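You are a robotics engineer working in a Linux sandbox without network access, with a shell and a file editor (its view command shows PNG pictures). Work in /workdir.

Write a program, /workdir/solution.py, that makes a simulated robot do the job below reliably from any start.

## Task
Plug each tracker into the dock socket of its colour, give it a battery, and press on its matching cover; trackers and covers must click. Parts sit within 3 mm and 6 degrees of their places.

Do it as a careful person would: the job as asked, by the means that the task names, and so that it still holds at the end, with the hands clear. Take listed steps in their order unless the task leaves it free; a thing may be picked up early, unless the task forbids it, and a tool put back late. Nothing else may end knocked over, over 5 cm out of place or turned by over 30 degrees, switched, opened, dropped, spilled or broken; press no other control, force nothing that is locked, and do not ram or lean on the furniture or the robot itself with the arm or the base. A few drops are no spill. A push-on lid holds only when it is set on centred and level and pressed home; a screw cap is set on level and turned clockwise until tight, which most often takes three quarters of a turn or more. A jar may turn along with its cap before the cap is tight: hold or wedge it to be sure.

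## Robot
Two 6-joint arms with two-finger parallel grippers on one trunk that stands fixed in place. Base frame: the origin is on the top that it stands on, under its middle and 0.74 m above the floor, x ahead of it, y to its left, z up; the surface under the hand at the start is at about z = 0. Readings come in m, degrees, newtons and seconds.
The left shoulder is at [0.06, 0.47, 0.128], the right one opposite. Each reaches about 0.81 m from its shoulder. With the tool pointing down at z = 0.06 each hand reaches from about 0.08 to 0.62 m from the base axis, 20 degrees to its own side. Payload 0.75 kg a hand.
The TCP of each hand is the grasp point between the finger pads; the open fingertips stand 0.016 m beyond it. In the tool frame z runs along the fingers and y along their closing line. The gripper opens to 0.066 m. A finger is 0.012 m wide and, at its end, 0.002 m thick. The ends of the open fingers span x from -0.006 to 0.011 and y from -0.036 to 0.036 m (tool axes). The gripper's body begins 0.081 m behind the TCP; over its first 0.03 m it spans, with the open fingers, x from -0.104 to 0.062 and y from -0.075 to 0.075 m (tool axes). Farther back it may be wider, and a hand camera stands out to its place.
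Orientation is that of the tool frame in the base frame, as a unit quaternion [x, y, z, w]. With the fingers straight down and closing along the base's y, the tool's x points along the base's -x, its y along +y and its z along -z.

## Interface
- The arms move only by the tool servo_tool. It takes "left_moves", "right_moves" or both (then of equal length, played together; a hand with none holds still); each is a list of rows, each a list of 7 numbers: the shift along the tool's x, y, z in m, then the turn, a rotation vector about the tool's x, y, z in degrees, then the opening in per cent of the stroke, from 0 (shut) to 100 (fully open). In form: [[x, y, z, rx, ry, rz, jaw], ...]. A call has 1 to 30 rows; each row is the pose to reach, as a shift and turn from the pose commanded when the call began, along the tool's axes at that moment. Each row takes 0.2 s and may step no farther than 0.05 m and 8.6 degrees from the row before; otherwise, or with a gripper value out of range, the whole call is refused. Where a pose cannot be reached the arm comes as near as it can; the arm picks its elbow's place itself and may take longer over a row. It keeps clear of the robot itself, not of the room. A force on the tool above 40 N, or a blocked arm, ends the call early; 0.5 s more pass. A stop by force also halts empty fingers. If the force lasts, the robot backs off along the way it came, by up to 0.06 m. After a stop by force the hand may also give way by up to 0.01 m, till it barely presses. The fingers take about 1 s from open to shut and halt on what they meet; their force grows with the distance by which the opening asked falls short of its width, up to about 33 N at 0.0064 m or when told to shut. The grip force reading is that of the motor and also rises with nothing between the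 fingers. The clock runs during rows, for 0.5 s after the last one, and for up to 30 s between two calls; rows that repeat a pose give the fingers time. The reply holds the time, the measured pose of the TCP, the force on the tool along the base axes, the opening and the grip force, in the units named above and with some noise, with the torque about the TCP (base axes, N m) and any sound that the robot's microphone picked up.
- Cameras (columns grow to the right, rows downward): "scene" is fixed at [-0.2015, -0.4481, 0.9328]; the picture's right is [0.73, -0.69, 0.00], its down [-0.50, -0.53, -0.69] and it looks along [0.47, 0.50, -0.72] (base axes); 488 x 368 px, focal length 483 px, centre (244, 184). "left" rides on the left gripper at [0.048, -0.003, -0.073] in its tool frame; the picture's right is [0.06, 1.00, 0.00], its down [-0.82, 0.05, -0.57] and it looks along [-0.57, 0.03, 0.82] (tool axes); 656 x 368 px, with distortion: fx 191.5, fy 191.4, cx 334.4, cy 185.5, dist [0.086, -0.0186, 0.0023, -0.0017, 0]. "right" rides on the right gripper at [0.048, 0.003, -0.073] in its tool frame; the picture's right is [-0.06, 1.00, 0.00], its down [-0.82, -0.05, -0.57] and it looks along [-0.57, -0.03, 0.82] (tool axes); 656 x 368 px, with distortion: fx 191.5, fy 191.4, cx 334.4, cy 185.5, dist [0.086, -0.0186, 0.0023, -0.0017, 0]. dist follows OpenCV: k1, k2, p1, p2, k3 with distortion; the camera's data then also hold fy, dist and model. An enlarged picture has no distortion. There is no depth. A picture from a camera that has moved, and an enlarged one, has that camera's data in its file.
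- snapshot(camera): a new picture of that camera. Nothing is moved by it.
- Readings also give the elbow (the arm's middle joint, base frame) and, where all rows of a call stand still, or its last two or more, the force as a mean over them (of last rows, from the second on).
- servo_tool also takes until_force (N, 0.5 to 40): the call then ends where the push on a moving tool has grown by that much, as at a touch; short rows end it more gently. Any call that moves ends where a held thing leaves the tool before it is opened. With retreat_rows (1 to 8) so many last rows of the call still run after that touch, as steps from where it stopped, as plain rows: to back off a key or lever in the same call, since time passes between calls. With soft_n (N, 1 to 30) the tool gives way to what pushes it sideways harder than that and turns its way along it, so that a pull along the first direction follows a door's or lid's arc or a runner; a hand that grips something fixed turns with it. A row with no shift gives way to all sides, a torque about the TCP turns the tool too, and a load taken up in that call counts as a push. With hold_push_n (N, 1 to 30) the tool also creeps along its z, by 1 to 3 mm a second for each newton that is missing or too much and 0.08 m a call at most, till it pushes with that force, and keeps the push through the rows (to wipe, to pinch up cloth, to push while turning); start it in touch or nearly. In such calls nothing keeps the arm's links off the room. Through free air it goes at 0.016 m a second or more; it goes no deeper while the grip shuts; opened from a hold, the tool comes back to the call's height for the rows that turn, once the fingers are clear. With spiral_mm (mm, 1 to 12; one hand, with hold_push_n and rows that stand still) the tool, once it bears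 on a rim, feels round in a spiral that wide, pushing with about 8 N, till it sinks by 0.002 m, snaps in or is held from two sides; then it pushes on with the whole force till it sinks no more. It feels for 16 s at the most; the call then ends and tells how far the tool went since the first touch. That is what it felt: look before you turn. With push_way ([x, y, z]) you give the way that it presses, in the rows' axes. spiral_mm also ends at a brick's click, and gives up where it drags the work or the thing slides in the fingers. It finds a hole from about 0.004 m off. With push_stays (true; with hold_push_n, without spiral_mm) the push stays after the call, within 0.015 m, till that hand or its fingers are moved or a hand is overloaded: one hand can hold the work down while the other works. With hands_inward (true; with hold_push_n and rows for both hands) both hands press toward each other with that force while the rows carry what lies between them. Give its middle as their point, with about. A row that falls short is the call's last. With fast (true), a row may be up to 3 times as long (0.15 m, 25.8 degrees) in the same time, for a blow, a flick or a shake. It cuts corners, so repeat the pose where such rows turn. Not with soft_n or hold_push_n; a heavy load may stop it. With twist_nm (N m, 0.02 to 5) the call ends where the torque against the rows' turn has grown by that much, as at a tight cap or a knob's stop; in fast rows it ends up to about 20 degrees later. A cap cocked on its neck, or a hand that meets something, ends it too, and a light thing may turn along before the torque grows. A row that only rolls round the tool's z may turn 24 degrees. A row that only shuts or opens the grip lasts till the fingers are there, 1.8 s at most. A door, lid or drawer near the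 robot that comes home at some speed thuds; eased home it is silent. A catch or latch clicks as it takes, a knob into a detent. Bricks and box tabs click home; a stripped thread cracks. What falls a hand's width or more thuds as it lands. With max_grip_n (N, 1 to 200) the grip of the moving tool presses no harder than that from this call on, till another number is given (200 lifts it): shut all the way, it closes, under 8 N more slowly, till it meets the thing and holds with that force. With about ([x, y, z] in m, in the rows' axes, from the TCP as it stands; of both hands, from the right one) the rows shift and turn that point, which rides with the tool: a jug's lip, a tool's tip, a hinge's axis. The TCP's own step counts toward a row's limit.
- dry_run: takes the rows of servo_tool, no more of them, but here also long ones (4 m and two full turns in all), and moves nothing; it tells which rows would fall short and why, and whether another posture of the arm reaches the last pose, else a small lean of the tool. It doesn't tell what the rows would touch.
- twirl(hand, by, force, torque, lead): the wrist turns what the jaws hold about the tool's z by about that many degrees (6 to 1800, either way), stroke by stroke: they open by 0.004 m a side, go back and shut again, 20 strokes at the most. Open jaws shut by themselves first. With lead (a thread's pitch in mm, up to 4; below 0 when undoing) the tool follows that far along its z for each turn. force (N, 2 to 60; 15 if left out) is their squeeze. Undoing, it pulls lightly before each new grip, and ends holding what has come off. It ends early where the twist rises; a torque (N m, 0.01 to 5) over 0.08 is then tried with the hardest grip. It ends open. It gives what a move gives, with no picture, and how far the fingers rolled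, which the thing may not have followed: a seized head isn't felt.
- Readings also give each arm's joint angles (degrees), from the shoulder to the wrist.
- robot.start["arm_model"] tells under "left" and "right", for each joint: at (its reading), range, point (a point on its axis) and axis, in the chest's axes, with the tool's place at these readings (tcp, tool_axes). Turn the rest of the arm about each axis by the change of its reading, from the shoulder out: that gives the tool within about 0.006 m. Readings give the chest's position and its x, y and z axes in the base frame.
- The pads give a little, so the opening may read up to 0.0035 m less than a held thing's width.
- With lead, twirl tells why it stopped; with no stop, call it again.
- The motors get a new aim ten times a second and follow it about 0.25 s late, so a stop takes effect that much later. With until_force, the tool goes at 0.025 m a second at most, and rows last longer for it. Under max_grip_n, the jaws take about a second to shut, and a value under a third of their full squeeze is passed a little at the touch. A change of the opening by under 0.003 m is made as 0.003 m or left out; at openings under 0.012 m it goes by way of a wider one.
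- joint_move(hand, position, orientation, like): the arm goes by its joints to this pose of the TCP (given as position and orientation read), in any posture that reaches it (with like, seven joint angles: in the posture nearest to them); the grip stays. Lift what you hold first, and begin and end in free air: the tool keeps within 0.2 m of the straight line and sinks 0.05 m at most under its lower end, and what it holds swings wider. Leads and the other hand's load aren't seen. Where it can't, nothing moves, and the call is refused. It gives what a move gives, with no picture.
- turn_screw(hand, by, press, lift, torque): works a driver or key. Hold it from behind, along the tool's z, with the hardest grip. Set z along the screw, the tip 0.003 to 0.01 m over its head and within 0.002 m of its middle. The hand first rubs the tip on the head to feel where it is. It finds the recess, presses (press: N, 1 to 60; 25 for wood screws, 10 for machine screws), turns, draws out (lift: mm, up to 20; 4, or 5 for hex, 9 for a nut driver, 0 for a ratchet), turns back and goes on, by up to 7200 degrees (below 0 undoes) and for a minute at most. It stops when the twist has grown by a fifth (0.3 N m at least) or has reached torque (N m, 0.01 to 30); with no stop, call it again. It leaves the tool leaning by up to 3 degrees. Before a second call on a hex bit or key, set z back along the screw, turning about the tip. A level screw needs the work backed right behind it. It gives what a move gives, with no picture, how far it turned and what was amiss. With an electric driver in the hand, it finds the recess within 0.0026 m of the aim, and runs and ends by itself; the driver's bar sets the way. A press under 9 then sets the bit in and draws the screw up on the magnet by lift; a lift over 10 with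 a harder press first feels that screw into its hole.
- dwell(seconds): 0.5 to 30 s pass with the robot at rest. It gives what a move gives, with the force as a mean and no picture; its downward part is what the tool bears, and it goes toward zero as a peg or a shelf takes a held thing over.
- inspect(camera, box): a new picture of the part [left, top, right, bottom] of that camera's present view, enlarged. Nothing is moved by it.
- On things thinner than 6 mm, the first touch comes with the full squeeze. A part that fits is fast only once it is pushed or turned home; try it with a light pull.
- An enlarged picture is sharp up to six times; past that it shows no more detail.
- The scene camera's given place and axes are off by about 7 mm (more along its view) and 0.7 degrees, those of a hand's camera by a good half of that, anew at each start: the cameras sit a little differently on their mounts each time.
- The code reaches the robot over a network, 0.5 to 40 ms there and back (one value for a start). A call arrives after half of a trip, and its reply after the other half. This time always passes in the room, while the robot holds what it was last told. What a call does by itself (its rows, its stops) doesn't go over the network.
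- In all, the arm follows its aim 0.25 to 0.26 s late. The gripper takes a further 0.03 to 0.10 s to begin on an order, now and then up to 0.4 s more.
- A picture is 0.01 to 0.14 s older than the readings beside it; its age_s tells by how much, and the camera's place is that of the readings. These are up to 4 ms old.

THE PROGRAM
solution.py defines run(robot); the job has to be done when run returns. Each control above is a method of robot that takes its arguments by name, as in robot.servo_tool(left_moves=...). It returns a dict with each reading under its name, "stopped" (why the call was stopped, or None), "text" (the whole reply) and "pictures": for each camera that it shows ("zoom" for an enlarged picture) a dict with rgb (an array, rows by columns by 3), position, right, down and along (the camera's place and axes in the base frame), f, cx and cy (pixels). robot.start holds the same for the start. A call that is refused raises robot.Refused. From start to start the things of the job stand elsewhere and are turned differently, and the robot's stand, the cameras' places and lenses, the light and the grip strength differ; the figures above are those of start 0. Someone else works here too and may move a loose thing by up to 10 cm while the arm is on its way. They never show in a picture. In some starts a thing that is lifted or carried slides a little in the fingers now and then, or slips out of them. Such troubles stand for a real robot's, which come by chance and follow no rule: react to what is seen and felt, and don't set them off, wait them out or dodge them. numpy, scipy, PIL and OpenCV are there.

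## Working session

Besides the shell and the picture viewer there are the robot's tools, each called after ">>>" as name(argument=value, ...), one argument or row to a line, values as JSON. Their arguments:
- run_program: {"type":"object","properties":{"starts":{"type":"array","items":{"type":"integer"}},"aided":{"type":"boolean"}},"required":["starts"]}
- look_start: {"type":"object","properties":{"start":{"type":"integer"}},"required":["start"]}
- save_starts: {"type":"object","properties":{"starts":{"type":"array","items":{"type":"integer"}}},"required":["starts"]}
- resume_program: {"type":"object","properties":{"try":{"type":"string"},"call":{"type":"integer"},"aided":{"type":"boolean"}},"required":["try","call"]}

Start 0 reads:
t: 0.0
left_position: [0.351, 0.4729, 0.3231]
left_orientation: [0.0, 1.0, 0.001, -0.004]
left_force: [0.2, 0.2, -1.3]
left_moment: [0.03, -0.04, 0.02]
left_width: 0.0659
left_finger_force: 0.0
left_joint angles: [-0.5, -10.1, 0.0, 82.8, -0.1, 107.7, -0.5]
left_elbow: [0.066, 0.4699, 0.4341]
right_position: [0.3961, -0.4692, 0.2046]
right_orientation: [0.002, 1.0, 0.001, -0.004]
right_force: [0.1, -0.3, 0.9]
right_moment: [-0.01, 0.0, 0.0]
right_width: 0.0659
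right_finger_force: 0.0
right_joint angles: [0.1, -3.9, 0.0, 99.0, 0.1, 85.4, 0.2]
right_elbow: [0.0991, -0.4701, 0.4309]
chest position: [-0.0, -0.0, 0.128]
chest axes: [[1.0, 0.0, 0.0], [0.0, 1.0, 0.0], [0.0, 0.0, 1.0]]
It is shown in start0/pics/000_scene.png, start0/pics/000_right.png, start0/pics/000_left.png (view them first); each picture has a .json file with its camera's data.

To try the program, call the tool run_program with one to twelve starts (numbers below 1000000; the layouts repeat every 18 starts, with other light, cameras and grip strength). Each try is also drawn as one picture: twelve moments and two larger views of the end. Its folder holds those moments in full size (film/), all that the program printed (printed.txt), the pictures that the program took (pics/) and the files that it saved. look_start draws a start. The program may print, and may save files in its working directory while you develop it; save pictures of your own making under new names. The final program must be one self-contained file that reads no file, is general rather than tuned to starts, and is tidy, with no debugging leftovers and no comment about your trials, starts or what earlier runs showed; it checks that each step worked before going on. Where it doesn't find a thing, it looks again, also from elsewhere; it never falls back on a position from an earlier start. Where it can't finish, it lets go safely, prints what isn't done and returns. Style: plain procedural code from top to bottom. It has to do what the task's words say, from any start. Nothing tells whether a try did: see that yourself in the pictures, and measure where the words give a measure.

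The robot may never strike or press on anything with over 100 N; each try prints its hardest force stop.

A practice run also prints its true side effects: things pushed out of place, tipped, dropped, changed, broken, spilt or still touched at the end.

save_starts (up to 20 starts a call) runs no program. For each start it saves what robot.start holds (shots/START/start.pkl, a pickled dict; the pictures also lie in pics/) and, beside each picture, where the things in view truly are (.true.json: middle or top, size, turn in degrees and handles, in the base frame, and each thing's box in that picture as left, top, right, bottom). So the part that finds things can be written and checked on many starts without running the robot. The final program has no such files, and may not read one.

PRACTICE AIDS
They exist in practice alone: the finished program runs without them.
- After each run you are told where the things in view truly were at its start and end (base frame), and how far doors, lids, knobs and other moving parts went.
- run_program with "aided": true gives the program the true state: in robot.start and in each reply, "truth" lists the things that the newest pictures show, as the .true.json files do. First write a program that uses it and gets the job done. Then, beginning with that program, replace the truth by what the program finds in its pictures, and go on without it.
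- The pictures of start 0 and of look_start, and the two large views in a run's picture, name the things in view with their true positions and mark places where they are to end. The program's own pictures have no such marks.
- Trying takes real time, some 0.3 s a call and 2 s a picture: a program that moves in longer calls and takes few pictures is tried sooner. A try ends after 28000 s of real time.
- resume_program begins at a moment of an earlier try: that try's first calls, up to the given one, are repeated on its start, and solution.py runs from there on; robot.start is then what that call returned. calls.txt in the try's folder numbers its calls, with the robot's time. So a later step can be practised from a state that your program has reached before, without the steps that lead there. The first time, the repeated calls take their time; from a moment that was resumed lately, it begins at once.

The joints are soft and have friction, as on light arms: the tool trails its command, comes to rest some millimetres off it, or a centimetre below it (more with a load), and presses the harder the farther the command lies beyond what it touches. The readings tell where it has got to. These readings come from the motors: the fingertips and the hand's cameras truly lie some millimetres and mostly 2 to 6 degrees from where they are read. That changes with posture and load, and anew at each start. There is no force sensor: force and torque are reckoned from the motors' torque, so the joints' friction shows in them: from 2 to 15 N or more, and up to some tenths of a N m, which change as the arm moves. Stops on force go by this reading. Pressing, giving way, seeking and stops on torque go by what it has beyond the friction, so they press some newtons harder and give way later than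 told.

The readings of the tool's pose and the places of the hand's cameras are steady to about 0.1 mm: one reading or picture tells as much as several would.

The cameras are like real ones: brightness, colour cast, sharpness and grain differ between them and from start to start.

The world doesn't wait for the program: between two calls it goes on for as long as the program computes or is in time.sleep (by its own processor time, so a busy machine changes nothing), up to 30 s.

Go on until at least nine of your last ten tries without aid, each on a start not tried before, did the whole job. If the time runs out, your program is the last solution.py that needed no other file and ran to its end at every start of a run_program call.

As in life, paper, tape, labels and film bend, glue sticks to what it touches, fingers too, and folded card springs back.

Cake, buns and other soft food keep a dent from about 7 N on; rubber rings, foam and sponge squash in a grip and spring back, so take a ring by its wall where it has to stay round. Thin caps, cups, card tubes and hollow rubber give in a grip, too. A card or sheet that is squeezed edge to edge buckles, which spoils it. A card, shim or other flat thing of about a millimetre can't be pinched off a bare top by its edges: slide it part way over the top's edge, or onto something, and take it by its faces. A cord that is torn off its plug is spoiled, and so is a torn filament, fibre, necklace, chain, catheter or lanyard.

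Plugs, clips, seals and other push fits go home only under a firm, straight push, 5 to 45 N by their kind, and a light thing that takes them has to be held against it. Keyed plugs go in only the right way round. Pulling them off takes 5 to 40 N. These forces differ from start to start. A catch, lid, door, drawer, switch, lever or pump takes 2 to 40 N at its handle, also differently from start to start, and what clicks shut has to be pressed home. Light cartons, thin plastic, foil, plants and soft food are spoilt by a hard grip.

```bash
cd /workdir; ls -laR . | head -50; cat start0/pics/*.json; nproc; free -g; python3 -c "import cv2, scipy, numpy; print(cv2.__version__, scipy.__version__, numpy.__version__)"; python3 --version
```

```text
.:
total 16
drwxr-xr-x  4 agent agent 4096 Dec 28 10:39 .
drwxr-xr-x 22 root  root  4096 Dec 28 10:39 ..
drwxr-xr-x  2 agent agent 4096 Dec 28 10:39 pics
drwxr-xr-x  3 agent agent 4096 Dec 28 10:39 start0

./pics:
total 8
drwxr-xr-x 2 agent agent 4096 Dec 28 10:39 .
drwxr-xr-x 4 agent agent 4096 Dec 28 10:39 ..

./start0:
total 12
drwxr-xr-x 3 agent agent 4096 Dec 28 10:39 .
drwxr-xr-x 4 agent agent 4096 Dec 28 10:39 ..
drwxr-xr-x 2 agent agent 4096 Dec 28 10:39 pics

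./start0/pics:
total 904
drwxr-xr-x 2 agent agent   4096 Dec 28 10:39 .
drwxr-xr-x 3 agent agent   4096 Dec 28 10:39 ..
-rw-r--r-- 1 agent agent    276 Jan  1  1970 000_left.json
-rw-r--r-- 1 agent agent 306877 Jan  1  1970 000_left.png
-rw-r--r-- 1 agent agent    272 Jan  1  1970 000_right.json
-rw-r--r-- 1 agent agent 267764 Jan  1  1970 000_right.png
-rw-r--r-- 1 agent agent    200 Jan  1  1970 000_scene.json
-rw-r--r-- 1 agent agent 324317 Jan  1  1970 000_scene.png
{"position": [0.3033, 0.4702, 0.3968], "right": [-0.0599, 0.9982, 0.0013], "down": [0.8207, 0.0485, 0.5693], "along": [0.5682, 0.0352, -0.8221], "f": 191.5, "cx": 334.4, "cy": 185.5, "fy": 191.4, "dist": [0.086, -0.0186, 0.0023, -0.0017, 0], "model": "radial", "age_s": 0.128}{"position": [0.3485, -0.466, 0.2777], "right": [0.063, 0.998, 0.0], "down": [0.8217, -0.0519, 0.5676], "along": [0.5664, -0.0357, -0.8233], "f": 191.5, "cx": 334.4, "cy": 185.5, "fy": 191.4, "dist": [0.086, -0.0186, 0.0023, -0.0017, 0], "model": "radial", "age_s": 0.123}{"position": [-0.2015, -0.4481, 0.9328], "right": [0.7277, -0.6859, 0.0], "down": [-0.4969, -0.5271, -0.6894], "along": [0.4728, 0.5016, -0.7244], "f": 483.0, "cx": 244.0, "cy": 184.0, "age_s": 0.106}2
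               total        used        free      shared  buff/cache   available
Mem:               3           0           3           0           0           3
Swap:              0           0           0
4.12.0 1.16.1 2.3.5
Python 3.13.15
```

View /workdir/start0/pics/000_scene.png

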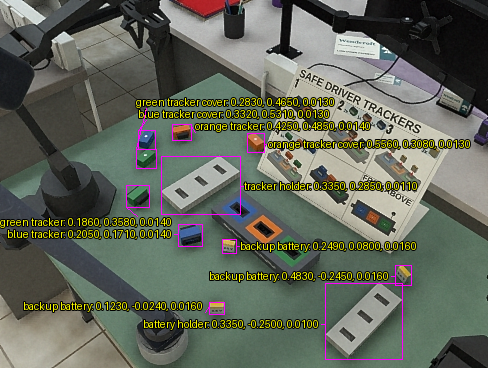

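View /workdir/start0/pics/000_right.png

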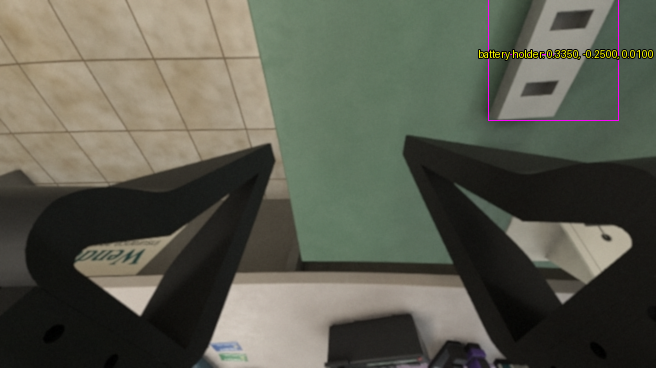

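View /workdir/start0/pics/000_left.png

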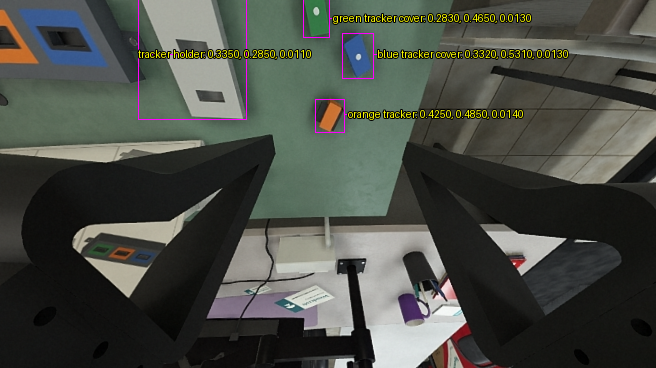

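>>> save_starts(
  starts=[0,1,2,3,4,5,6,7,8,9,10,11,12,13,14,15,16,17],
)

```text
shots/0: start.pkl, pics/000_scene.true.json, pics/000_right.true.json, pics/000_left.true.json
shots/1: start.pkl, pics/000_scene.true.json, pics/000_right.true.json, pics/000_left.true.json
shots/2: start.pkl, pics/000_scene.true.json, pics/000_right.true.json, pics/000_left.true.json
shots/3: start.pkl, pics/000_scene.true.json, pics/000_right.true.json, pics/000_left.true.json
shots/4: start.pkl, pics/000_scene.true.json, pics/000_right.true.json, pics/000_left.true.json
shots/5: start.pkl, pics/000_scene.true.json, pics/000_right.true.json, pics/000_left.true.json
shots/6: start.pkl, pics/000_scene.true.json, pics/000_right.true.json, pics/000_left.true.json
shots/7: start.pkl, pics/000_scene.true.json, pics/000_right.true.json, pics/000_left.true.json
shots/8: start.pkl, pics/000_scene.true.json, pics/000_right.true.json, pics/000_left.true.json
shots/9: start.pkl, pics/000_scene.true.json, pics/000_right.true.json, pics/000_left.true.json
shots/10: start.pkl, pics/000_scene.true.json, pics/000_right.true.json, pics/000_left.true.json
shots/11: start.pkl, pics/000_scene.true.json, pics/000_right.true.json, pics/000_left.true.json
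shots/12: start.pkl, pics/000_scene.true.json, pics/000_right.true.json, pics/000_left.true.json
shots/13: start.pkl, pics/000_scene.true.json, pics/000_right.true.json, pics/000_left.true.json
shots/14: start.pkl, pics/000_scene.true.json, pics/000_right.true.json, pics/000_left.true.json
shots/15: start.pkl, pics/000_scene.true.json, pics/000_right.true.json, pics/000_left.true.json
shots/16: start.pkl, pics/000_scene.true.json, pics/000_right.true.json, pics/000_left.true.json
shots/17: start.pkl, pics/000_scene.true.json, pics/000_right.true.json, pics/000_left.true.json
```

>>> look_start(
  start=1,
)

```text
t: 0.0
left_position: [0.3297, 0.1298, 0.2214]
left_orientation: [0.001, 1.0, 0.004, -0.003]
left_force: [-0.6, 0.9, -0.5]
left_moment: [0.01, 0.01, 0.01]
left_width: 0.066
left_finger_force: 0.0
left_joint angles: [51.6, 15.4, 0.0, 70.8, 0.0, 94.4, 51.5]
left_elbow: [0.1449, 0.363, 0.4009]
right_position: [0.3244, -0.1426, 0.2218]
right_orientation: [0.0, 1.0, -0.005, -0.003]
right_force: [-1.0, -0.5, -0.5]
right_moment: [0.04, 0.03, -0.01]
right_width: 0.066
right_finger_force: 0.0
right_joint angles: [51.1, 12.6, 0.0, 74.7, -0.1, 93.3, 51.0]
right_elbow: [0.138, -0.374, 0.4081]
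chest position: [-0.0001, -0.0001, 0.1281]
chest axes: [[1.0, -0.0002, 0.0], [0.0002, 1.0, 0.0], [0.0, 0.0, 1.0]]
pictures: runs/002_start1/pics/000_scene.png, runs/002_start1/pics/000_right.png, runs/002_start1/pics/000_left.png
```

```bash
cd /workdir; ls -R shots/0 runs; cat shots/0/pics/*.true.json; python3 -c "
import pickle
d=pickle.load(open('shots/0/start.pkl','rb'))
for k,v in d.items():
    if k=='pictures':
        for c,p in v.items(): print(c,{kk:(vv if kk!='rgb' else vv.shape) for kk,vv in p.items()})
    else: print(k,repr(v))
"
```

```text
runs:
002_start1

runs/002_start1:
pics

runs/002_start1/pics:
000_left.json
000_left.png
000_right.json
000_right.png
000_scene.json
000_scene.png

shots/0:
pics
start.pkl

shots/0/pics:
000_left.json
000_left.png
000_left.true.json
000_right.json
000_right.png
000_right.true.json
000_scene.json
000_scene.png
000_scene.true.json
{"time_s": 0.0, "things": [{"name": "backup battery", "centre": [0.123, -0.024, 0.016], "size": [0.03, 0.012, 0.032], "yaw": 138.0, "tilt": 0, "foot_top_z": [0.0, 0.032]}, {"name": "backup battery", "centre": [0.249, 0.08, 0.016], "size": [0.03, 0.012, 0.032], "yaw": -56.0, "tilt": 0, "foot_top_z": [0.0, 0.032]}, {"name": "backup battery", "centre": [0.483, -0.245, 0.016], "size": [0.03, 0.012, 0.032], "yaw": -105.0, "tilt": 0, "foot_top_z": [0.0, 0.032]}, {"name": "blue tracker", "centre": [0.205, 0.171, 0.014], "size": [0.05, 0.028, 0.042], "yaw": -24.0, "tilt": 90, "foot_top_z": [0.0, 0.028]}, {"name": "blue tracker cover", "centre": [0.332, 0.531, 0.013], "size": [0.05, 0.028, 0.025], "yaw": 31.0, "tilt": 0, "foot_top_z": [0.0, 0.025], "box": [342, 33, 373, 78]}, {"name": "orange tracker", "centre": [0.425, 0.485, 0.014], "size": [0.05, 0.028, 0.042], "yaw": 156.0, "tilt": 90, "foot_top_z":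 [0.0, 0.028], "box": [315, 99, 344, 132]}, {"name": "orange tracker cover", "centre": [0.556, 0.308, 0.013], "size": [0.05, 0.028, 0.025], "yaw": 81.0, "tilt": 0, "foot_top_z": [0.0, 0.025]}, {"name": "green tracker", "centre": [0.186, 0.358, 0.014], "size": [0.05, 0.028, 0.042], "yaw": -170.0, "tilt": 90, "foot_top_z": [0.0, 0.028]}, {"name": "green tracker cover", "centre": [0.283, 0.465, 0.013], "size": [0.05, 0.028, 0.025], "yaw": 12.0, "tilt": 0, "foot_top_z": [0.0, 0.025], "box": [303, -2, 329, 37]}, {"name": "battery holder", "centre": [0.335, -0.25, 0.01], "size": [0.06, 0.18, 0.02], "yaw": -90.0, "tilt": 0, "foot_top_z": [0.0, 0.02]}, {"name": "tracker holder", "centre": [0.335, 0.285, 0.011], "size": [0.085, 0.2, 0.022], "yaw": -90.0, "tilt": 0, "foot_top_z": [0.0, 0.022], "box": [138, -8, 246, 119]}]}{"time_s": 0.0, "things": [{"name": "backup battery", "centre": [0.123, -0.024, 0.016], "size": [0.03, 0.012, 0.032], "yaw": 138.0, "tilt": 0, "foot_top_z": [0.0, 0.032]}, {"name": "backup battery", "centre": [0.249, 0.08, 0.016], "size": [0.03, 0.012, 0.032], "yaw": -56.0, "tilt": 0, "foot_top_z": [0.0, 0.032]}, {"name": "backup battery", "centre": [0.483, -0.245, 0.016], "size": [0.03, 0.012, 0.032], "yaw": -105.0, "tilt": 0, "foot_top_z": [0.0, 0.032]}, {"name": "blue tracker", "centre": [0.205, 0.171, 0.014], "size": [0.05, 0.028, 0.042], "yaw": -24.0, "tilt": 90, "foot_top_z": [0.0, 0.028]}, {"name": "blue tracker cover", "centre": [0.332, 0.531, 0.013], "size": [0.05, 0.028, 0.025], "yaw": 31.0, "tilt": 0, "foot_top_z": [0.0, 0.025]}, {"name": "orange tracker", "centre": [0.425, 0.485, 0.014], "size": [0.05, 0.028, 0.042], "yaw": 156.0, "tilt": 90, "foot_top_z": [0.0, 0.028]}, {"name": "orange tracker cover", "centre": [0.556, 0.308, 0.013], "size": [0.05,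 0.028, 0.025], "yaw": 81.0, "tilt": 0, "foot_top_z": [0.0, 0.025]}, {"name": "green tracker", "centre": [0.186, 0.358, 0.014], "size": [0.05, 0.028, 0.042], "yaw": -170.0, "tilt": 90, "foot_top_z": [0.0, 0.028]}, {"name": "green tracker cover", "centre": [0.283, 0.465, 0.013], "size": [0.05, 0.028, 0.025], "yaw": 12.0, "tilt": 0, "foot_top_z": [0.0, 0.025]}, {"name": "battery holder", "centre": [0.335, -0.25, 0.01], "size": [0.06, 0.18, 0.02], "yaw": -90.0, "tilt": 0, "foot_top_z": [0.0, 0.02], "box": [488, -6, 618, 120]}, {"name": "tracker holder", "centre": [0.335, 0.285, 0.011], "size": [0.085, 0.2, 0.022], "yaw": -90.0, "tilt": 0, "foot_top_z": [0.0, 0.022]}]}{"time_s": 0.0, "things": [{"name": "backup battery", "centre": [0.123, -0.024, 0.016], "size": [0.03, 0.012, 0.032], "yaw": 138.0, "tilt": 0, "foot_top_z": [0.0, 0.032], "box": [209, 302, 224, 314]}, {"name": "backup battery", "centre": [0.249, 0.08, 0.016], "size": [0.03, 0.012, 0.032], "yaw": -56.0, "tilt": 0, "foot_top_z": [0.0, 0.032], "box": [222, 239, 236, 253]}, {"name": "backup battery", "centre": [0.483, -0.245, 0.016], "size": [0.03, 0.012, 0.032], "yaw": -105.0, "tilt": 0, "foot_top_z": [0.0, 0.032], "box": [395, 265, 411, 285]}, {"name": "blue tracker", "centre": [0.205, 0.171, 0.014], "size": [0.05, 0.028, 0.042], "yaw": -24.0, "tilt": 90, "foot_top_z": [0.0, 0.028], "box": [178, 224, 202, 246]}, {"name": "blue tracker cover", "centre": [0.332, 0.531, 0.013], "size": [0.05, 0.028, 0.025], "yaw": 31.0, "tilt": 0, "foot_top_z": [0.0, 0.025], "box": [138, 130, 155, 149]}, {"name": "orange tracker", "centre": [0.425, 0.485, 0.014], "size": [0.05, 0.028, 0.042], "yaw": 156.0, "tilt": 90, "foot_top_z": [0.0, 0.028], "box": [172, 124, 191, 140]}, {"name": "orange tracker cover", "centre": [0.556, 0.308,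 0.013], "size": [0.05, 0.028, 0.025], "yaw": 81.0, "tilt": 0, "foot_top_z": [0.0, 0.025], "box": [247, 133, 264, 152]}, {"name": "green tracker", "centre": [0.186, 0.358, 0.014], "size": [0.05, 0.028, 0.042], "yaw": -170.0, "tilt": 90, "foot_top_z": [0.0, 0.028], "box": [126, 185, 149, 207]}, {"name": "green tracker cover", "centre": [0.283, 0.465, 0.013], "size": [0.05, 0.028, 0.025], "yaw": 12.0, "tilt": 0, "foot_top_z": [0.0, 0.025], "box": [136, 149, 156, 168]}, {"name": "battery holder", "centre": [0.335, -0.25, 0.01], "size": [0.06, 0.18, 0.02], "yaw": -90.0, "tilt": 0, "foot_top_z": [0.0, 0.02], "box": [325, 283, 402, 359]}, {"name": "tracker holder", "centre": [0.335, 0.285, 0.011], "size": [0.085, 0.2, 0.022], "yaw": -90.0, "tilt": 0, "foot_top_z": [0.0, 0.022], "box": [161, 156, 240, 214]}]}stopped None
text 't: 0.0\nleft_position: [0.351, 0.4729, 0.3231]\nleft_orientation: [0.0, 1.0, 0.001, -0.004]\nleft_force: [0.2, 0.2, -1.3]\nleft_moment: [0.03, -0.04, 0.02]\nleft_width: 0.0659\nleft_finger_force: 0.0\nleft_joint angles: [-0.5, -10.1, 0.0, 82.8, -0.1, 107.7, -0.5]\nleft_elbow: [0.066, 0.4699, 0.4341]\nright_position: [0.3961, -0.4692, 0.2046]\nright_orientation: [0.002, 1.0, 0.001, -0.004]\nright_force: [0.1, -0.3, 0.9]\nright_moment: [-0.01, 0.0, 0.0]\nright_width: 0.0659\nright_finger_force: 0.0\nright_joint angles: [0.1, -3.9, 0.0, 99.0, 0.1, 85.4, 0.2]\nright_elbow: [0.0991, -0.4701, 0.4309]\nchest position: [-0.0, -0.0, 0.128]\nchest axes: [[1.0, 0.0, 0.0], [0.0, 1.0, 0.0], [0.0, 0.0, 1.0]]'
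t 0.0
left_position [0.351, 0.4729, 0.3231]
left_orientation [0.0, 1.0, 0.001, -0.004]
left_force [0.2, 0.2, -1.3]
left_moment [0.03, -0.04, 0.02]
left_width 0.0659
left_finger_force 0.0
left_joint angles [-0.5, -10.1, 0.0, 82.8, -0.1, 107.7, -0.5]
left_elbow [0.066, 0.4699, 0.4341]
right_position [0.3961, -0.4692, 0.2046]
right_orientation [0.002, 1.0, 0.001, -0.004]
right_force [0.1, -0.3, 0.9]
right_moment [-0.01, 0.0, 0.0]
right_width 0.0659
right_finger_force 0.0
right_joint angles [0.1, -3.9, 0.0, 99.0, 0.1, 85.4, 0.2]
right_elbow [0.0991, -0.4701, 0.4309]
chest position [-0.0, -0.0, 0.128]
chest axes [[1.0, 0.0, 0.0], [0.0, 1.0, 0.0], [0.0, 0.0, 1.0]]
scene {'position': array([-0.2015, -0.4481,  0.9328]), 'right': array([ 0.7277, -0.6859,  0.    ]), 'down': array([-0.4969, -0.5271, -0.6894]), 'along': array([ 0.4728,  0.5016, -0.7244]), 'f': 483.0, 'cx': 244.0, 'cy': 184.0, 'age_s': 0.106, 'rgb': (368, 488, 3)}
right {'position': array([ 0.3485, -0.466 ,  0.2777]), 'right': array([0.063, 0.998, 0.   ]), 'down': array([ 0.8217, -0.0519,  0.5676]), 'along': array([ 0.5664, -0.0357, -0.8233]), 'f': 191.5, 'cx': 334.4, 'cy': 185.5, 'fy': 191.4, 'dist': array([ 0.086 , -0.0186,  0.0023, -0.0017,  0.    ]), 'model': 'radial', 'age_s': 0.123, 'rgb': (368, 656, 3)}
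left {'position': array([0.3033, 0.4702, 0.3968]), 'right': array([-0.0599,  0.9982,  0.0013]), 'down': array([0.8207, 0.0485, 0.5693]), 'along': array([ 0.5682,  0.0352, -0.8221]), 'f': 191.5, 'cx': 334.4, 'cy': 185.5, 'fy': 191.4, 'dist': array([ 0.086 , -0.0186,  0.0023, -0.0017,  0.    ]), 'model': 'radial', 'age_s': 0.128, 'rgb': (368, 656, 3)}
arm_model {'left': {'at': [-0.45, -10.09, 0.0, 82.81, -0.11, 107.75, -0.51], 'range': [[-175.0, 175.0], [-104.0, 70.0], [0.0, 0.0], [2.0, 178.0], [-175.0, 175.0], [-105.0, 126.0], [-175.0, 175.0]], 'point': [[0.06, 0.47, -0.048], [0.06, 0.47, 0.0], [0.06, 0.47, 0.0], [0.0661, 0.47, 0.3058], [0.2571, 0.4716, 0.3652], [0.3525, 0.4723, 0.3949], [0.3517, 0.4725, 0.2902]], 'axis': [[0.0, 0.0, -1.0], [-0.0079, 1.0, 0.0], [0.0, 0.0, 0.0], [-0.0079, 1.0, 0.0], [-0.9549, -0.0075, -0.2969], [-0.0084, 1.0, 0.0018], [0.0083, -0.0017, 1.0]], 'slides': [False, False, False, False, False, False, False], 'tcp': [0.351, 0.4727, 0.1952], 'tool_axes': [[-1.0, -0.0003, 0.0075], [-0.0003, 1.0, 0.0017], [-0.0075, 0.0017, -1.0]]}, 'right': {'at': [0.06, -3.86, 0.0, 99.03, 0.09, 85.41, 0.17], 'range': [[-175.0, 175.0], [-104.0, 70.0], [0.0, 0.0], [2.0, 178.0], [-175.0, 175.0], [-105.0, 126.0], [-175.0, 175.0]], 'point': [[0.06, -0.47, -0.048], [0.06, -0.47, 0.0], [0.06, -0.47, 0.0], [0.0992, -0.47, 0.3034], [0.2984, -0.4698, 0.2853], [0.398, -0.4697, 0.2763], [0.3969, -0.4695, 0.1716]], 'axis': [[0.0, 0.0, 1.0], [-0.001, 1.0, 0.0], [0.0, 0.0, 0.0], [-0.001, 1.0, 0.0], [0.9959, 0.001, -0.0902], [-0.0008, 1.0, 0.0015], [-0.0101, 0.0015, -0.9999]], 'slides': [False, False, False, False, False, False, False], 'tcp': [0.396, -0.4694, 0.0766], 'tool_axes': [[-1.0, 0.003, 0.0093], [0.003, 1.0, 0.0015], [-0.0093, 0.0015, -1.0]]}}
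```

View /workdir/runs/002_start1/pics/000_scene.png

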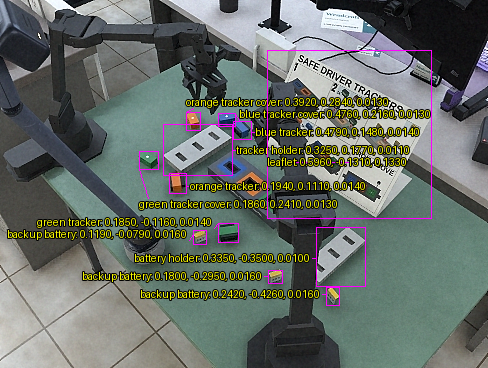

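```bash
cd /workdir; mkdir -p tools view; cat > tools/mont.py <<'E'
import pickle, numpy as np, cv2, json
for part in range(3):
    ims=[]
    for s in range(part*6,part*6+6):
        d=pickle.load(open(f'shots/{s}/start.pkl','rb'))
        im=d['pictures']['scene']['rgb'][:,:,::-1].copy()
        im=cv2.resize(im,None,fx=1.35,fy=1.35,interpolation=cv2.INTER_CUBIC)
        cv2.putText(im,str(s),(5,25),0,0.9,(0,255,255),2)
        ims.append(im)
    cv2.imwrite(f'view/m{part}.png',np.vstack([np.hstack(ims[:3]),np.hstack(ims[3:])]))
for s in range(18):
    d=pickle.load(open(f'shots/{s}/start.pkl','rb'))
    t=json.load(open(f'shots/{s}/pics/000_scene.true.json'))
    print('---',s,'L',d['left_position'],'R',d['right_position'],'sh',d['arm_model']['left']['point'][1],d['arm_model']['right']['point'][1],d['chest position'],'cam',d['pictures']['scene']['position'],d['pictures']['scene']['f'],d['pictures']['left']['f'],d['pictures']['right']['f'])
    print('  '+'; '.join(f"{x['name'].replace('tracker','tr').replace('backup battery','bat')} {x['centre'][0]:.3f},{x['centre'][1]:.3f},{x['centre'][2]:.3f} y{x['yaw']:.0f} t{x['tilt']}" for x in t['things']))
E
python3 tools/mont.py
```

```text
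--- 0 L [0.351, 0.4729, 0.3231] R [0.3961, -0.4692, 0.2046] sh [0.06, 0.47, 0.0] [0.06, -0.47, 0.0] [-0.0, -0.0, 0.128] cam [-0.2015 -0.4481  0.9328] 483.0 191.5 191.5
  bat 0.123,-0.024,0.016 y138 t0; bat 0.249,0.080,0.016 y-56 t0; bat 0.483,-0.245,0.016 y-105 t0; blue tr 0.205,0.171,0.014 y-24 t90; blue tr cover 0.332,0.531,0.013 y31 t0; orange tr 0.425,0.485,0.014 y156 t90; orange tr cover 0.556,0.308,0.013 y81 t0; green tr 0.186,0.358,0.014 y-170 t90; green tr cover 0.283,0.465,0.013 y12 t0; battery holder 0.335,-0.250,0.010 y-90 t0; tr holder 0.335,0.285,0.011 y-90 t0
--- 1 L [0.3297, 0.1298, 0.2214] R [0.3244, -0.1426, 0.2218] sh [0.06, 0.47, 0.0] [0.06, -0.47, 0.0] [-0.0001, -0.0001, 0.1281] cam [-0.3139 -0.7068  1.1049] 505.5 191.5 191.5
  bat 0.180,-0.295,0.016 y-22 t0; bat 0.119,-0.079,0.016 y164 t0; bat 0.242,-0.426,0.016 y80 t0; blue tr 0.479,0.148,0.014 y-99 t90; blue tr cover 0.476,0.216,0.013 y-28 t0; orange tr 0.194,0.111,0.014 y-122 t90; orange tr cover 0.392,0.284,0.013 y-113 t0; green tr 0.185,-0.116,0.014 y-33 t90; green tr cover 0.186,0.241,0.013 y-81 t0; tr holder 0.325,0.177,0.011 y-89 t0; battery holder 0.335,-0.350,0.010 y-90 t0; leaflet 0.596,-0.131,0.133 y-86 t0
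--- 2 L [0.2878, 0.387, 0.2678] R [0.396, -0.4692, 0.205] sh [0.06, 0.47, 0.0] [0.06, -0.47, 0.0] [0.0001, 0.0, 0.1279] cam [-0.0874 -0.4266  0.9643] 482.3 191.5 191.5
  bat 0.330,-0.227,0.016 y173 t0; bat 0.202,0.008,0.016 y-134 t0; bat 0.269,-0.010,0.016 y53 t0; blue tr 0.519,0.319,0.014 y-122 t90; blue tr cover 0.197,0.326,0.013 y-86 t0; orange tr 0.261,0.146,0.014 y55 t90; orange tr cover 0.396,0.448,0.013 y-49 t0; green tr 0.175,0.127,0.014 y63 t90; green tr cover 0.222,0.430,0.013 y43 t0; battery holder 0.335,-0.300,0.010 y-90 t0; tr holder 0.391,0.245,0.011 y-87 t0; leaflet 0.586,-0.102,0.133 y-100 t0
--- 3 L [0.2948, 0.1969, 0.279] R [0.3498, -0.0574, 0.2195] sh [0.06, 0.47, 0.0] [0.06, -0.47, 0.0] [-0.0001, -0.0, 0.128] cam [-0.1155 -0.0443  1.3116] 505.5 191.5 191.5
  bat 0.418,-0.147,0.016 y156 t0; bat 0.162,0.001,0.016 y-142 t0; bat 0.249,-0.203,0.016 y47 t0; blue tr 0.420,0.160,0.014 y-59 t90; blue tr cover 0.437,0.345,0.013 y-159 t0; orange tr 0.398,-0.041,0.014 y-107 t90; orange tr cover 0.209,0.043,0.013 y-94 t0; green tr 0.211,0.146,0.014 y-147 t90; green tr cover 0.076,0.260,0.013 y-92 t0; tr holder 0.285,0.235,0.011 y-90 t0; leaflet 0.581,0.010,0.133 y-91 t0; battery holder 0.285,-0.300,0.010 y-90 t0
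--- 4 L [0.3508, 0.2281, 0.2223] R [0.3489, -0.059, 0.2193] sh [0.06, 0.47, 0.0] [0.06, -0.47, 0.0] [0.0001, 0.0, 0.128] cam [-0.0829 -0.4121  0.6132] 435.4 191.5 191.5
  bat 0.426,-0.119,0.016 y-91 t0; bat 0.136,-0.101,0.016 y-39 t0; bat 0.457,0.062,0.016 y-43 t0; blue tr 0.232,-0.036,0.014 y-75 t90; blue tr cover 0.413,0.128,0.013 y174 t0; orange tr 0.277,0.448,0.014 y-60 t90; orange tr cover 0.448,0.202,0.013 y39 t0; green tr 0.493,0.306,0.014 y-174 t90; green tr cover 0.167,0.154,0.013 y-134 t0; tr holder 0.335,0.285,0.011 y-90 t0; battery holder 0.335,-0.250,0.010 y-90 t0; leaflet 0.604,0.037,0.133 y-86 t0
--- 5 L [0.3199, 0.1521, 0.2214] R [0.3415, -0.094, 0.2207] sh [0.06, 0.47, 0.0] [0.06, -0.47, 0.0] [-0.0001, -0.0001, 0.1279] cam [-0.5118  0.7882  1.527 ] 505.5 191.5 191.5
  bat 0.137,-0.335,0.016 y111 t0; bat 0.318,-0.187,0.016 y129 t0; bat 0.281,-0.143,0.016 y152 t0; blue tr 0.392,0.401,0.014 y80 t90; blue tr cover 0.281,0.360,0.013 y24 t0; orange tr 0.433,0.100,0.014 y32 t90; orange tr cover 0.483,0.206,0.013 y-126 t0; green tr 0.438,-0.033,0.014 y-165 t90; green tr cover 0.149,0.010,0.013 y6 t0; tr holder 0.335,0.235,0.011 y-90 t0; battery holder 0.335,-0.300,0.010 y-90 t0; leaflet 0.630,0.042,0.133 y-89 t0
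--- 6 L [0.3369, 0.1117, 0.2492] R [0.3334, -0.1206, 0.2217] sh [0.06, 0.47, 0.0] [0.06, -0.47, 0.0] [0.0001, 0.0001, 0.1281] cam [-0.2525  0.5735  0.8156] 461.7 191.5 191.5
  bat 0.405,-0.237,0.016 y-149 t0; bat 0.327,-0.211,0.016 y-178 t0; bat 0.203,-0.150,0.016 y141 t0; blue tr 0.180,-0.017,0.014 y18 t90; blue tr cover 0.118,0.129,0.013 y-123 t0; orange tr 0.431,0.324,0.014 y-157 t90; orange tr cover 0.079,0.227,0.013 y-113 t0; green tr 0.366,0.375,0.014 y-101 t90; green tr cover 0.408,0.014,0.013 y149 t0; tr holder 0.285,0.235,0.011 y-90 t0; battery holder 0.285,-0.300,0.010 y-90 t0; leaflet 0.569,0.023,0.133 y-91 t0
--- 7 L [0.3664, 0.2029, 0.2212] R [0.2804, -0.0744, 0.2748] sh [0.06, 0.47, 0.0] [0.06, -0.47, 0.0] [-0.0002, -0.0, 0.128] cam [-0.5001 -0.9439  1.2116] 505.5 191.5 191.5
  bat 0.478,-0.311,0.016 y-173 t0; bat 0.408,-0.293,0.016 y-124 t0; bat 0.339,-0.219,0.016 y85 t0; blue tr 0.423,0.349,0.014 y-76 t90; blue tr cover 0.280,0.430,0.013 y-112 t0; orange tr 0.409,0.052,0.014 y109 t90; orange tr cover 0.356,0.306,0.013 y-75 t0; green tr 0.204,0.380,0.014 y65 t90; green tr cover 0.560,0.256,0.013 y-3 t0; tr holder 0.285,0.185,0.011 y-90 t0; leaflet 0.553,-0.037,0.133 y-90 t0; battery holder 0.285,-0.350,0.010 y-90 t0
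--- 8 L [0.3566, 0.3, 0.2622] R [0.3456, -0.0799, 0.2202] sh [0.06, 0.47, 0.0] [0.06, -0.47, 0.0] [-0.0001, 0.0, 0.128] cam [-0.1645 -0.4942  0.8193] 376.2 191.5 191.5
  bat 0.412,-0.217,0.016 y-118 t0; bat 0.139,-0.199,0.016 y-102 t0; bat 0.297,-0.375,0.016 y13 t0; blue tr 0.222,0.479,0.014 y-142 t90; blue tr cover 0.381,0.160,0.013 y-78 t0; orange tr 0.206,-0.008,0.014 y89 t90; orange tr cover 0.437,0.503,0.013 y-145 t0; green tr 0.438,0.009,0.014 y-125 t90; green tr cover 0.206,0.393,0.013 y126 t0; tr holder 0.285,0.285,0.011 y-90 t0; battery holder 0.285,-0.250,0.010 y-90 t0; leaflet 0.577,0.134,0.133 y-90 t0
--- 9 L [0.3458, 0.2903, 0.2743] R [0.2903, 0.0028, 0.2221] sh [0.06, 0.47, 0.0] [0.06, -0.47, 0.0] [0.0001, -0.0, 0.128] cam [-0.6833 -0.8893  1.3521] 505.5 191.5 191.5
  bat 0.106,-0.076,0.016 y133 t0; bat 0.349,-0.383,0.016 y71 t0; bat 0.247,-0.231,0.016 y145 t0; blue tr 0.379,0.221,0.014 y-168 t90; blue tr cover 0.321,0.075,0.013 y166 t0; orange tr 0.229,0.170,0.014 y-178 t90; orange tr cover 0.207,0.415,0.013 y-66 t0; green tr 0.354,0.144,0.014 y-14 t90; green tr cover 0.048,0.257,0.013 y-34 t0; leaflet 0.526,-0.065,0.133 y-90 t0; tr holder 0.232,0.238,0.011 y-93 t0; battery holder 0.235,-0.300,0.010 y-90 t0
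--- 10 L [0.3312, 0.1266, 0.253] R [0.3246, -0.1422, 0.2212] sh [0.06, 0.47, 0.0] [0.06, -0.47, 0.0] [-0.0003, -0.0, 0.1281] cam [ 0.0065 -0.5843  0.853 ] 362.2 191.5 191.5
  bat 0.302,-0.412,0.016 y130 t0; bat 0.258,-0.226,0.016 y-135 t0; bat 0.394,-0.150,0.016 y44 t0; blue tr 0.204,0.399,0.014 y17 t90; blue tr cover 0.296,0.378,0.013 y-1 t0; orange tr 0.477,0.249,0.014 y-101 t90; orange tr cover 0.165,0.099,0.013 y29 t0; green tr 0.188,-0.001,0.014 y146 t90; green tr cover 0.226,0.105,0.013 y92 t0; battery holder 0.335,-0.300,0.010 y-90 t0; tr holder 0.348,0.237,0.011 y-104 t0; leaflet 0.614,-0.041,0.133 y-90 t0
--- 11 L [0.3152, 0.1633, 0.2932] R [0.3324, -0.1227, 0.2215] sh [0.06, 0.47, 0.0] [0.06, -0.47, 0.0] [0.0002, -0.0001, 0.128] cam [-0.6113  1.0568  1.0339] 505.5 191.5 191.5
  bat 0.320,-0.261,0.016 y-167 t0; bat 0.361,-0.033,0.016 y121 t0; bat 0.436,-0.230,0.016 y-93 t0; blue tr 0.438,0.119,0.014 y-7 t90; blue tr cover 0.436,0.282,0.013 y65 t0; orange tr 0.132,0.203,0.014 y-53 t90; orange tr cover 0.333,0.369,0.013 y177 t0; green tr 0.146,-0.046,0.014 y71 t90; green tr cover 0.140,0.031,0.013 y168 t0; tr holder 0.285,0.185,0.011 y-90 t0; leaflet 0.579,-0.038,0.133 y-89 t0; battery holder 0.285,-0.350,0.010 y-90 t0
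--- 12 L [0.3397, 0.245, 0.2223] R [0.2865, -0.0432, 0.2202] sh [0.06, 0.47, 0.0] [0.06, -0.47, 0.0] [-0.0, -0.0, 0.1281] cam [-0.6295  0.7669  0.9008] 505.5 191.5 191.5
  bat 0.185,-0.230,0.016 y38 t0; bat 0.230,-0.156,0.016 y-48 t0; bat 0.355,-0.233,0.016 y-147 t0; blue tr 0.177,0.284,0.014 y-32 t90; blue tr cover 0.472,0.357,0.013 y69 t0; orange tr 0.427,0.064,0.014 y67 t90; orange tr cover 0.044,0.241,0.013 y163 t0; green tr 0.173,0.024,0.014 y-99 t90; green tr cover 0.257,0.336,0.013 y-103 t0; tr holder 0.335,0.235,0.011 y-90 t0; leaflet 0.581,-0.008,0.133 y-89 t0; battery holder 0.335,-0.300,0.010 y-90 t0
--- 13 L [0.322, 0.1479, 0.2218] R [0.3232, -0.1454, 0.2215] sh [0.06, 0.47, 0.0] [0.06, -0.47, 0.0] [0.0001, 0.0002, 0.1282] cam [-0.2244  0.9923  1.3784] 505.5 191.5 191.5
  bat 0.419,-0.357,0.016 y-46 t0; bat 0.339,-0.127,0.016 y16 t0; bat 0.463,-0.241,0.016 y114 t0; blue tr 0.136,0.326,0.014 y-164 t90; blue tr cover 0.507,0.333,0.013 y-112 t0; orange tr 0.356,0.210,0.014 y53 t90; orange tr cover 0.385,0.041,0.013 y-127 t0; green tr 0.183,0.185,0.014 y46 t90; green tr cover 0.167,0.013,0.013 y93 t0; battery holder 0.285,-0.250,0.010 y-90 t0; tr holder 0.285,0.285,0.011 y-90 t0; leaflet 0.574,0.050,0.133 y-90 t0
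--- 14 L [0.3695, 0.1955, 0.2217] R [0.3402, -0.0984, 0.2207] sh [0.06, 0.47, 0.0] [0.06, -0.47, 0.0] [-0.0, 0.0001, 0.1281] cam [-0.2115 -0.5491  1.1936] 505.5 191.5 191.5
  bat 0.421,-0.066,0.016 y-37 t0; bat 0.441,-0.162,0.016 y97 t0; bat 0.406,-0.279,0.016 y144 t0; blue tr 0.185,-0.009,0.014 y119 t90; blue tr cover 0.385,0.016,0.013 y27 t0; orange tr 0.434,0.252,0.014 y-148 t90; orange tr cover 0.150,0.173,0.013 y68 t0; green tr 0.427,0.107,0.014 y-76 t90; green tr cover 0.239,0.358,0.013 y-36 t0; tr holder 0.303,0.150,0.011 y-95 t0; leaflet 0.574,-0.050,0.133 y-90 t0; battery holder 0.285,-0.350,0.010 y-90 t0
--- 15 L [0.3879, 0.274, 0.2223] R [0.3397, -0.1012, 0.2204] sh [0.06, 0.47, 0.0] [0.06, -0.47, 0.0] [-0.0001, -0.0001, 0.128] cam [-0.3426 -0.8972  1.4463] 505.5 191.5 191.5
  bat 0.468,-0.245,0.016 y-149 t0; bat 0.428,-0.038,0.016 y-112 t0; bat 0.281,-0.389,0.016 y-162 t0; blue tr 0.294,0.369,0.014 y158 t90; blue tr cover 0.511,0.345,0.013 y25 t0; orange tr 0.421,0.040,0.014 y165 t90; orange tr cover 0.375,0.399,0.013 y113 t0; green tr 0.192,0.390,0.014 y-121 t90; green tr cover 0.148,0.260,0.013 y74 t0; tr holder 0.335,0.235,0.011 y-90 t0; battery holder 0.335,-0.300,0.010 y-90 t0; leaflet 0.611,-0.083,0.133 y-90 t0
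--- 16 L [0.3043, 0.1823, 0.2616] R [0.3461, -0.075, 0.22] sh [0.06, 0.47, 0.0] [0.06, -0.47, 0.0] [-0.0, -0.0, 0.1281] cam [-0.5131 -1.0437  1.3658] 505.5 191.5 191.5
  bat 0.146,-0.111,0.016 y-144 t0; bat 0.335,-0.214,0.016 y139 t0; bat 0.421,-0.434,0.016 y145 t0; blue tr 0.215,0.349,0.014 y-6 t90; blue tr cover 0.470,0.382,0.013 y-20 t0; orange tr 0.375,-0.087,0.014 y-155 t90; orange tr cover 0.305,0.438,0.013 y61 t0; green tr 0.357,0.136,0.014 y172 t90; green tr cover 0.188,0.072,0.013 y66 t0; tr holder 0.321,0.203,0.011 y-91 t0; leaflet 0.574,-0.050,0.133 y-90 t0; battery holder 0.285,-0.350,0.010 y-90 t0
--- 17 L [0.3103, 0.172, 0.2765] R [0.2822, -0.0667, 0.2668] sh [0.06, 0.47, 0.0] [0.06, -0.47, 0.0] [-0.0001, -0.0001, 0.1281] cam [-0.3026  0.4771  0.7072] 405.4 191.5 191.5
  bat 0.348,-0.247,0.016 y81 t0; bat 0.186,-0.277,0.016 y137 t0; bat 0.212,-0.230,0.016 y-171 t0; blue tr 0.115,0.113,0.014 y123 t90; blue tr cover 0.436,0.335,0.013 y35 t0; orange tr 0.162,0.260,0.014 y-105 t90; orange tr cover 0.363,0.086,0.013 y-81 t0; green tr 0.173,-0.089,0.014 y-121 t90; green tr cover 0.082,0.300,0.013 y123 t0; tr holder 0.230,0.176,0.011 y-92 t0; leaflet 0.526,0.018,0.133 y-81 t0; battery holder 0.285,-0.350,0.010 y-90 t0
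```

View /workdir/view/m0.png

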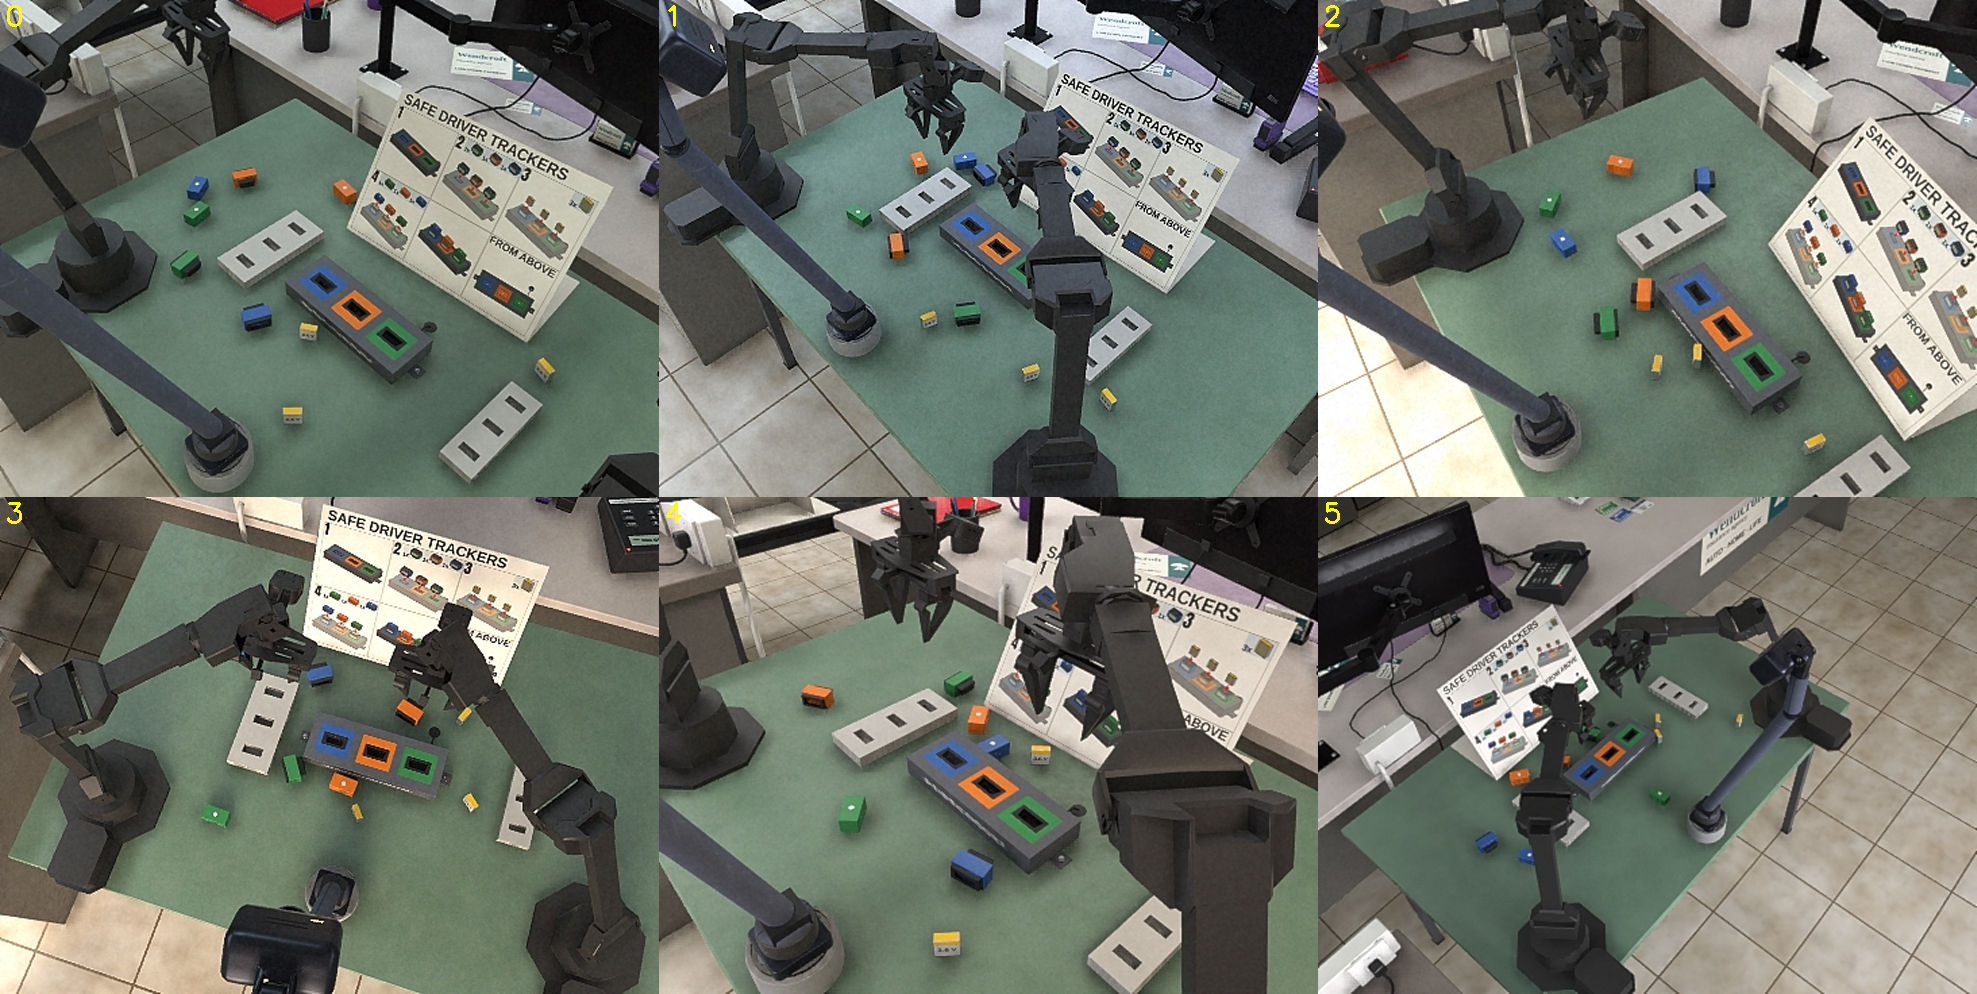

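```bash
cd /workdir; cat > solution.py <<'E'
import numpy as np, cv2, pickle
def run(robot):
    print(robot.start.keys())
    print(robot.start.get('truth'))
    boxes={'leaf1':[275,75,350,135],'leaf2':[320,90,395,170],'leaf3':[370,115,450,190],'leaf4':[258,120,335,195],'leaf5':[300,150,375,220],'leaf6':[340,170,420,245],
      'dock':[205,185,335,290],'bt':[170,215,250,265],'gt':[115,125,200,210],'ot':[160,115,275,165],'th':[155,150,245,220]}
    for k,b in boxes.items():
        r=robot.inspect(camera='scene',box=b)
        p=r['pictures']['zoom']
        print(k,{a:(v if a!='rgb' else v.shape) for a,v in p.items()}, r.get('t'))
        cv2.imwrite(f'z_{k}.png',p['rgb'][:,:,::-1])
    print(r['text'])
    print([a for a in dir(robot)])
E
```

```text
(no output)
```

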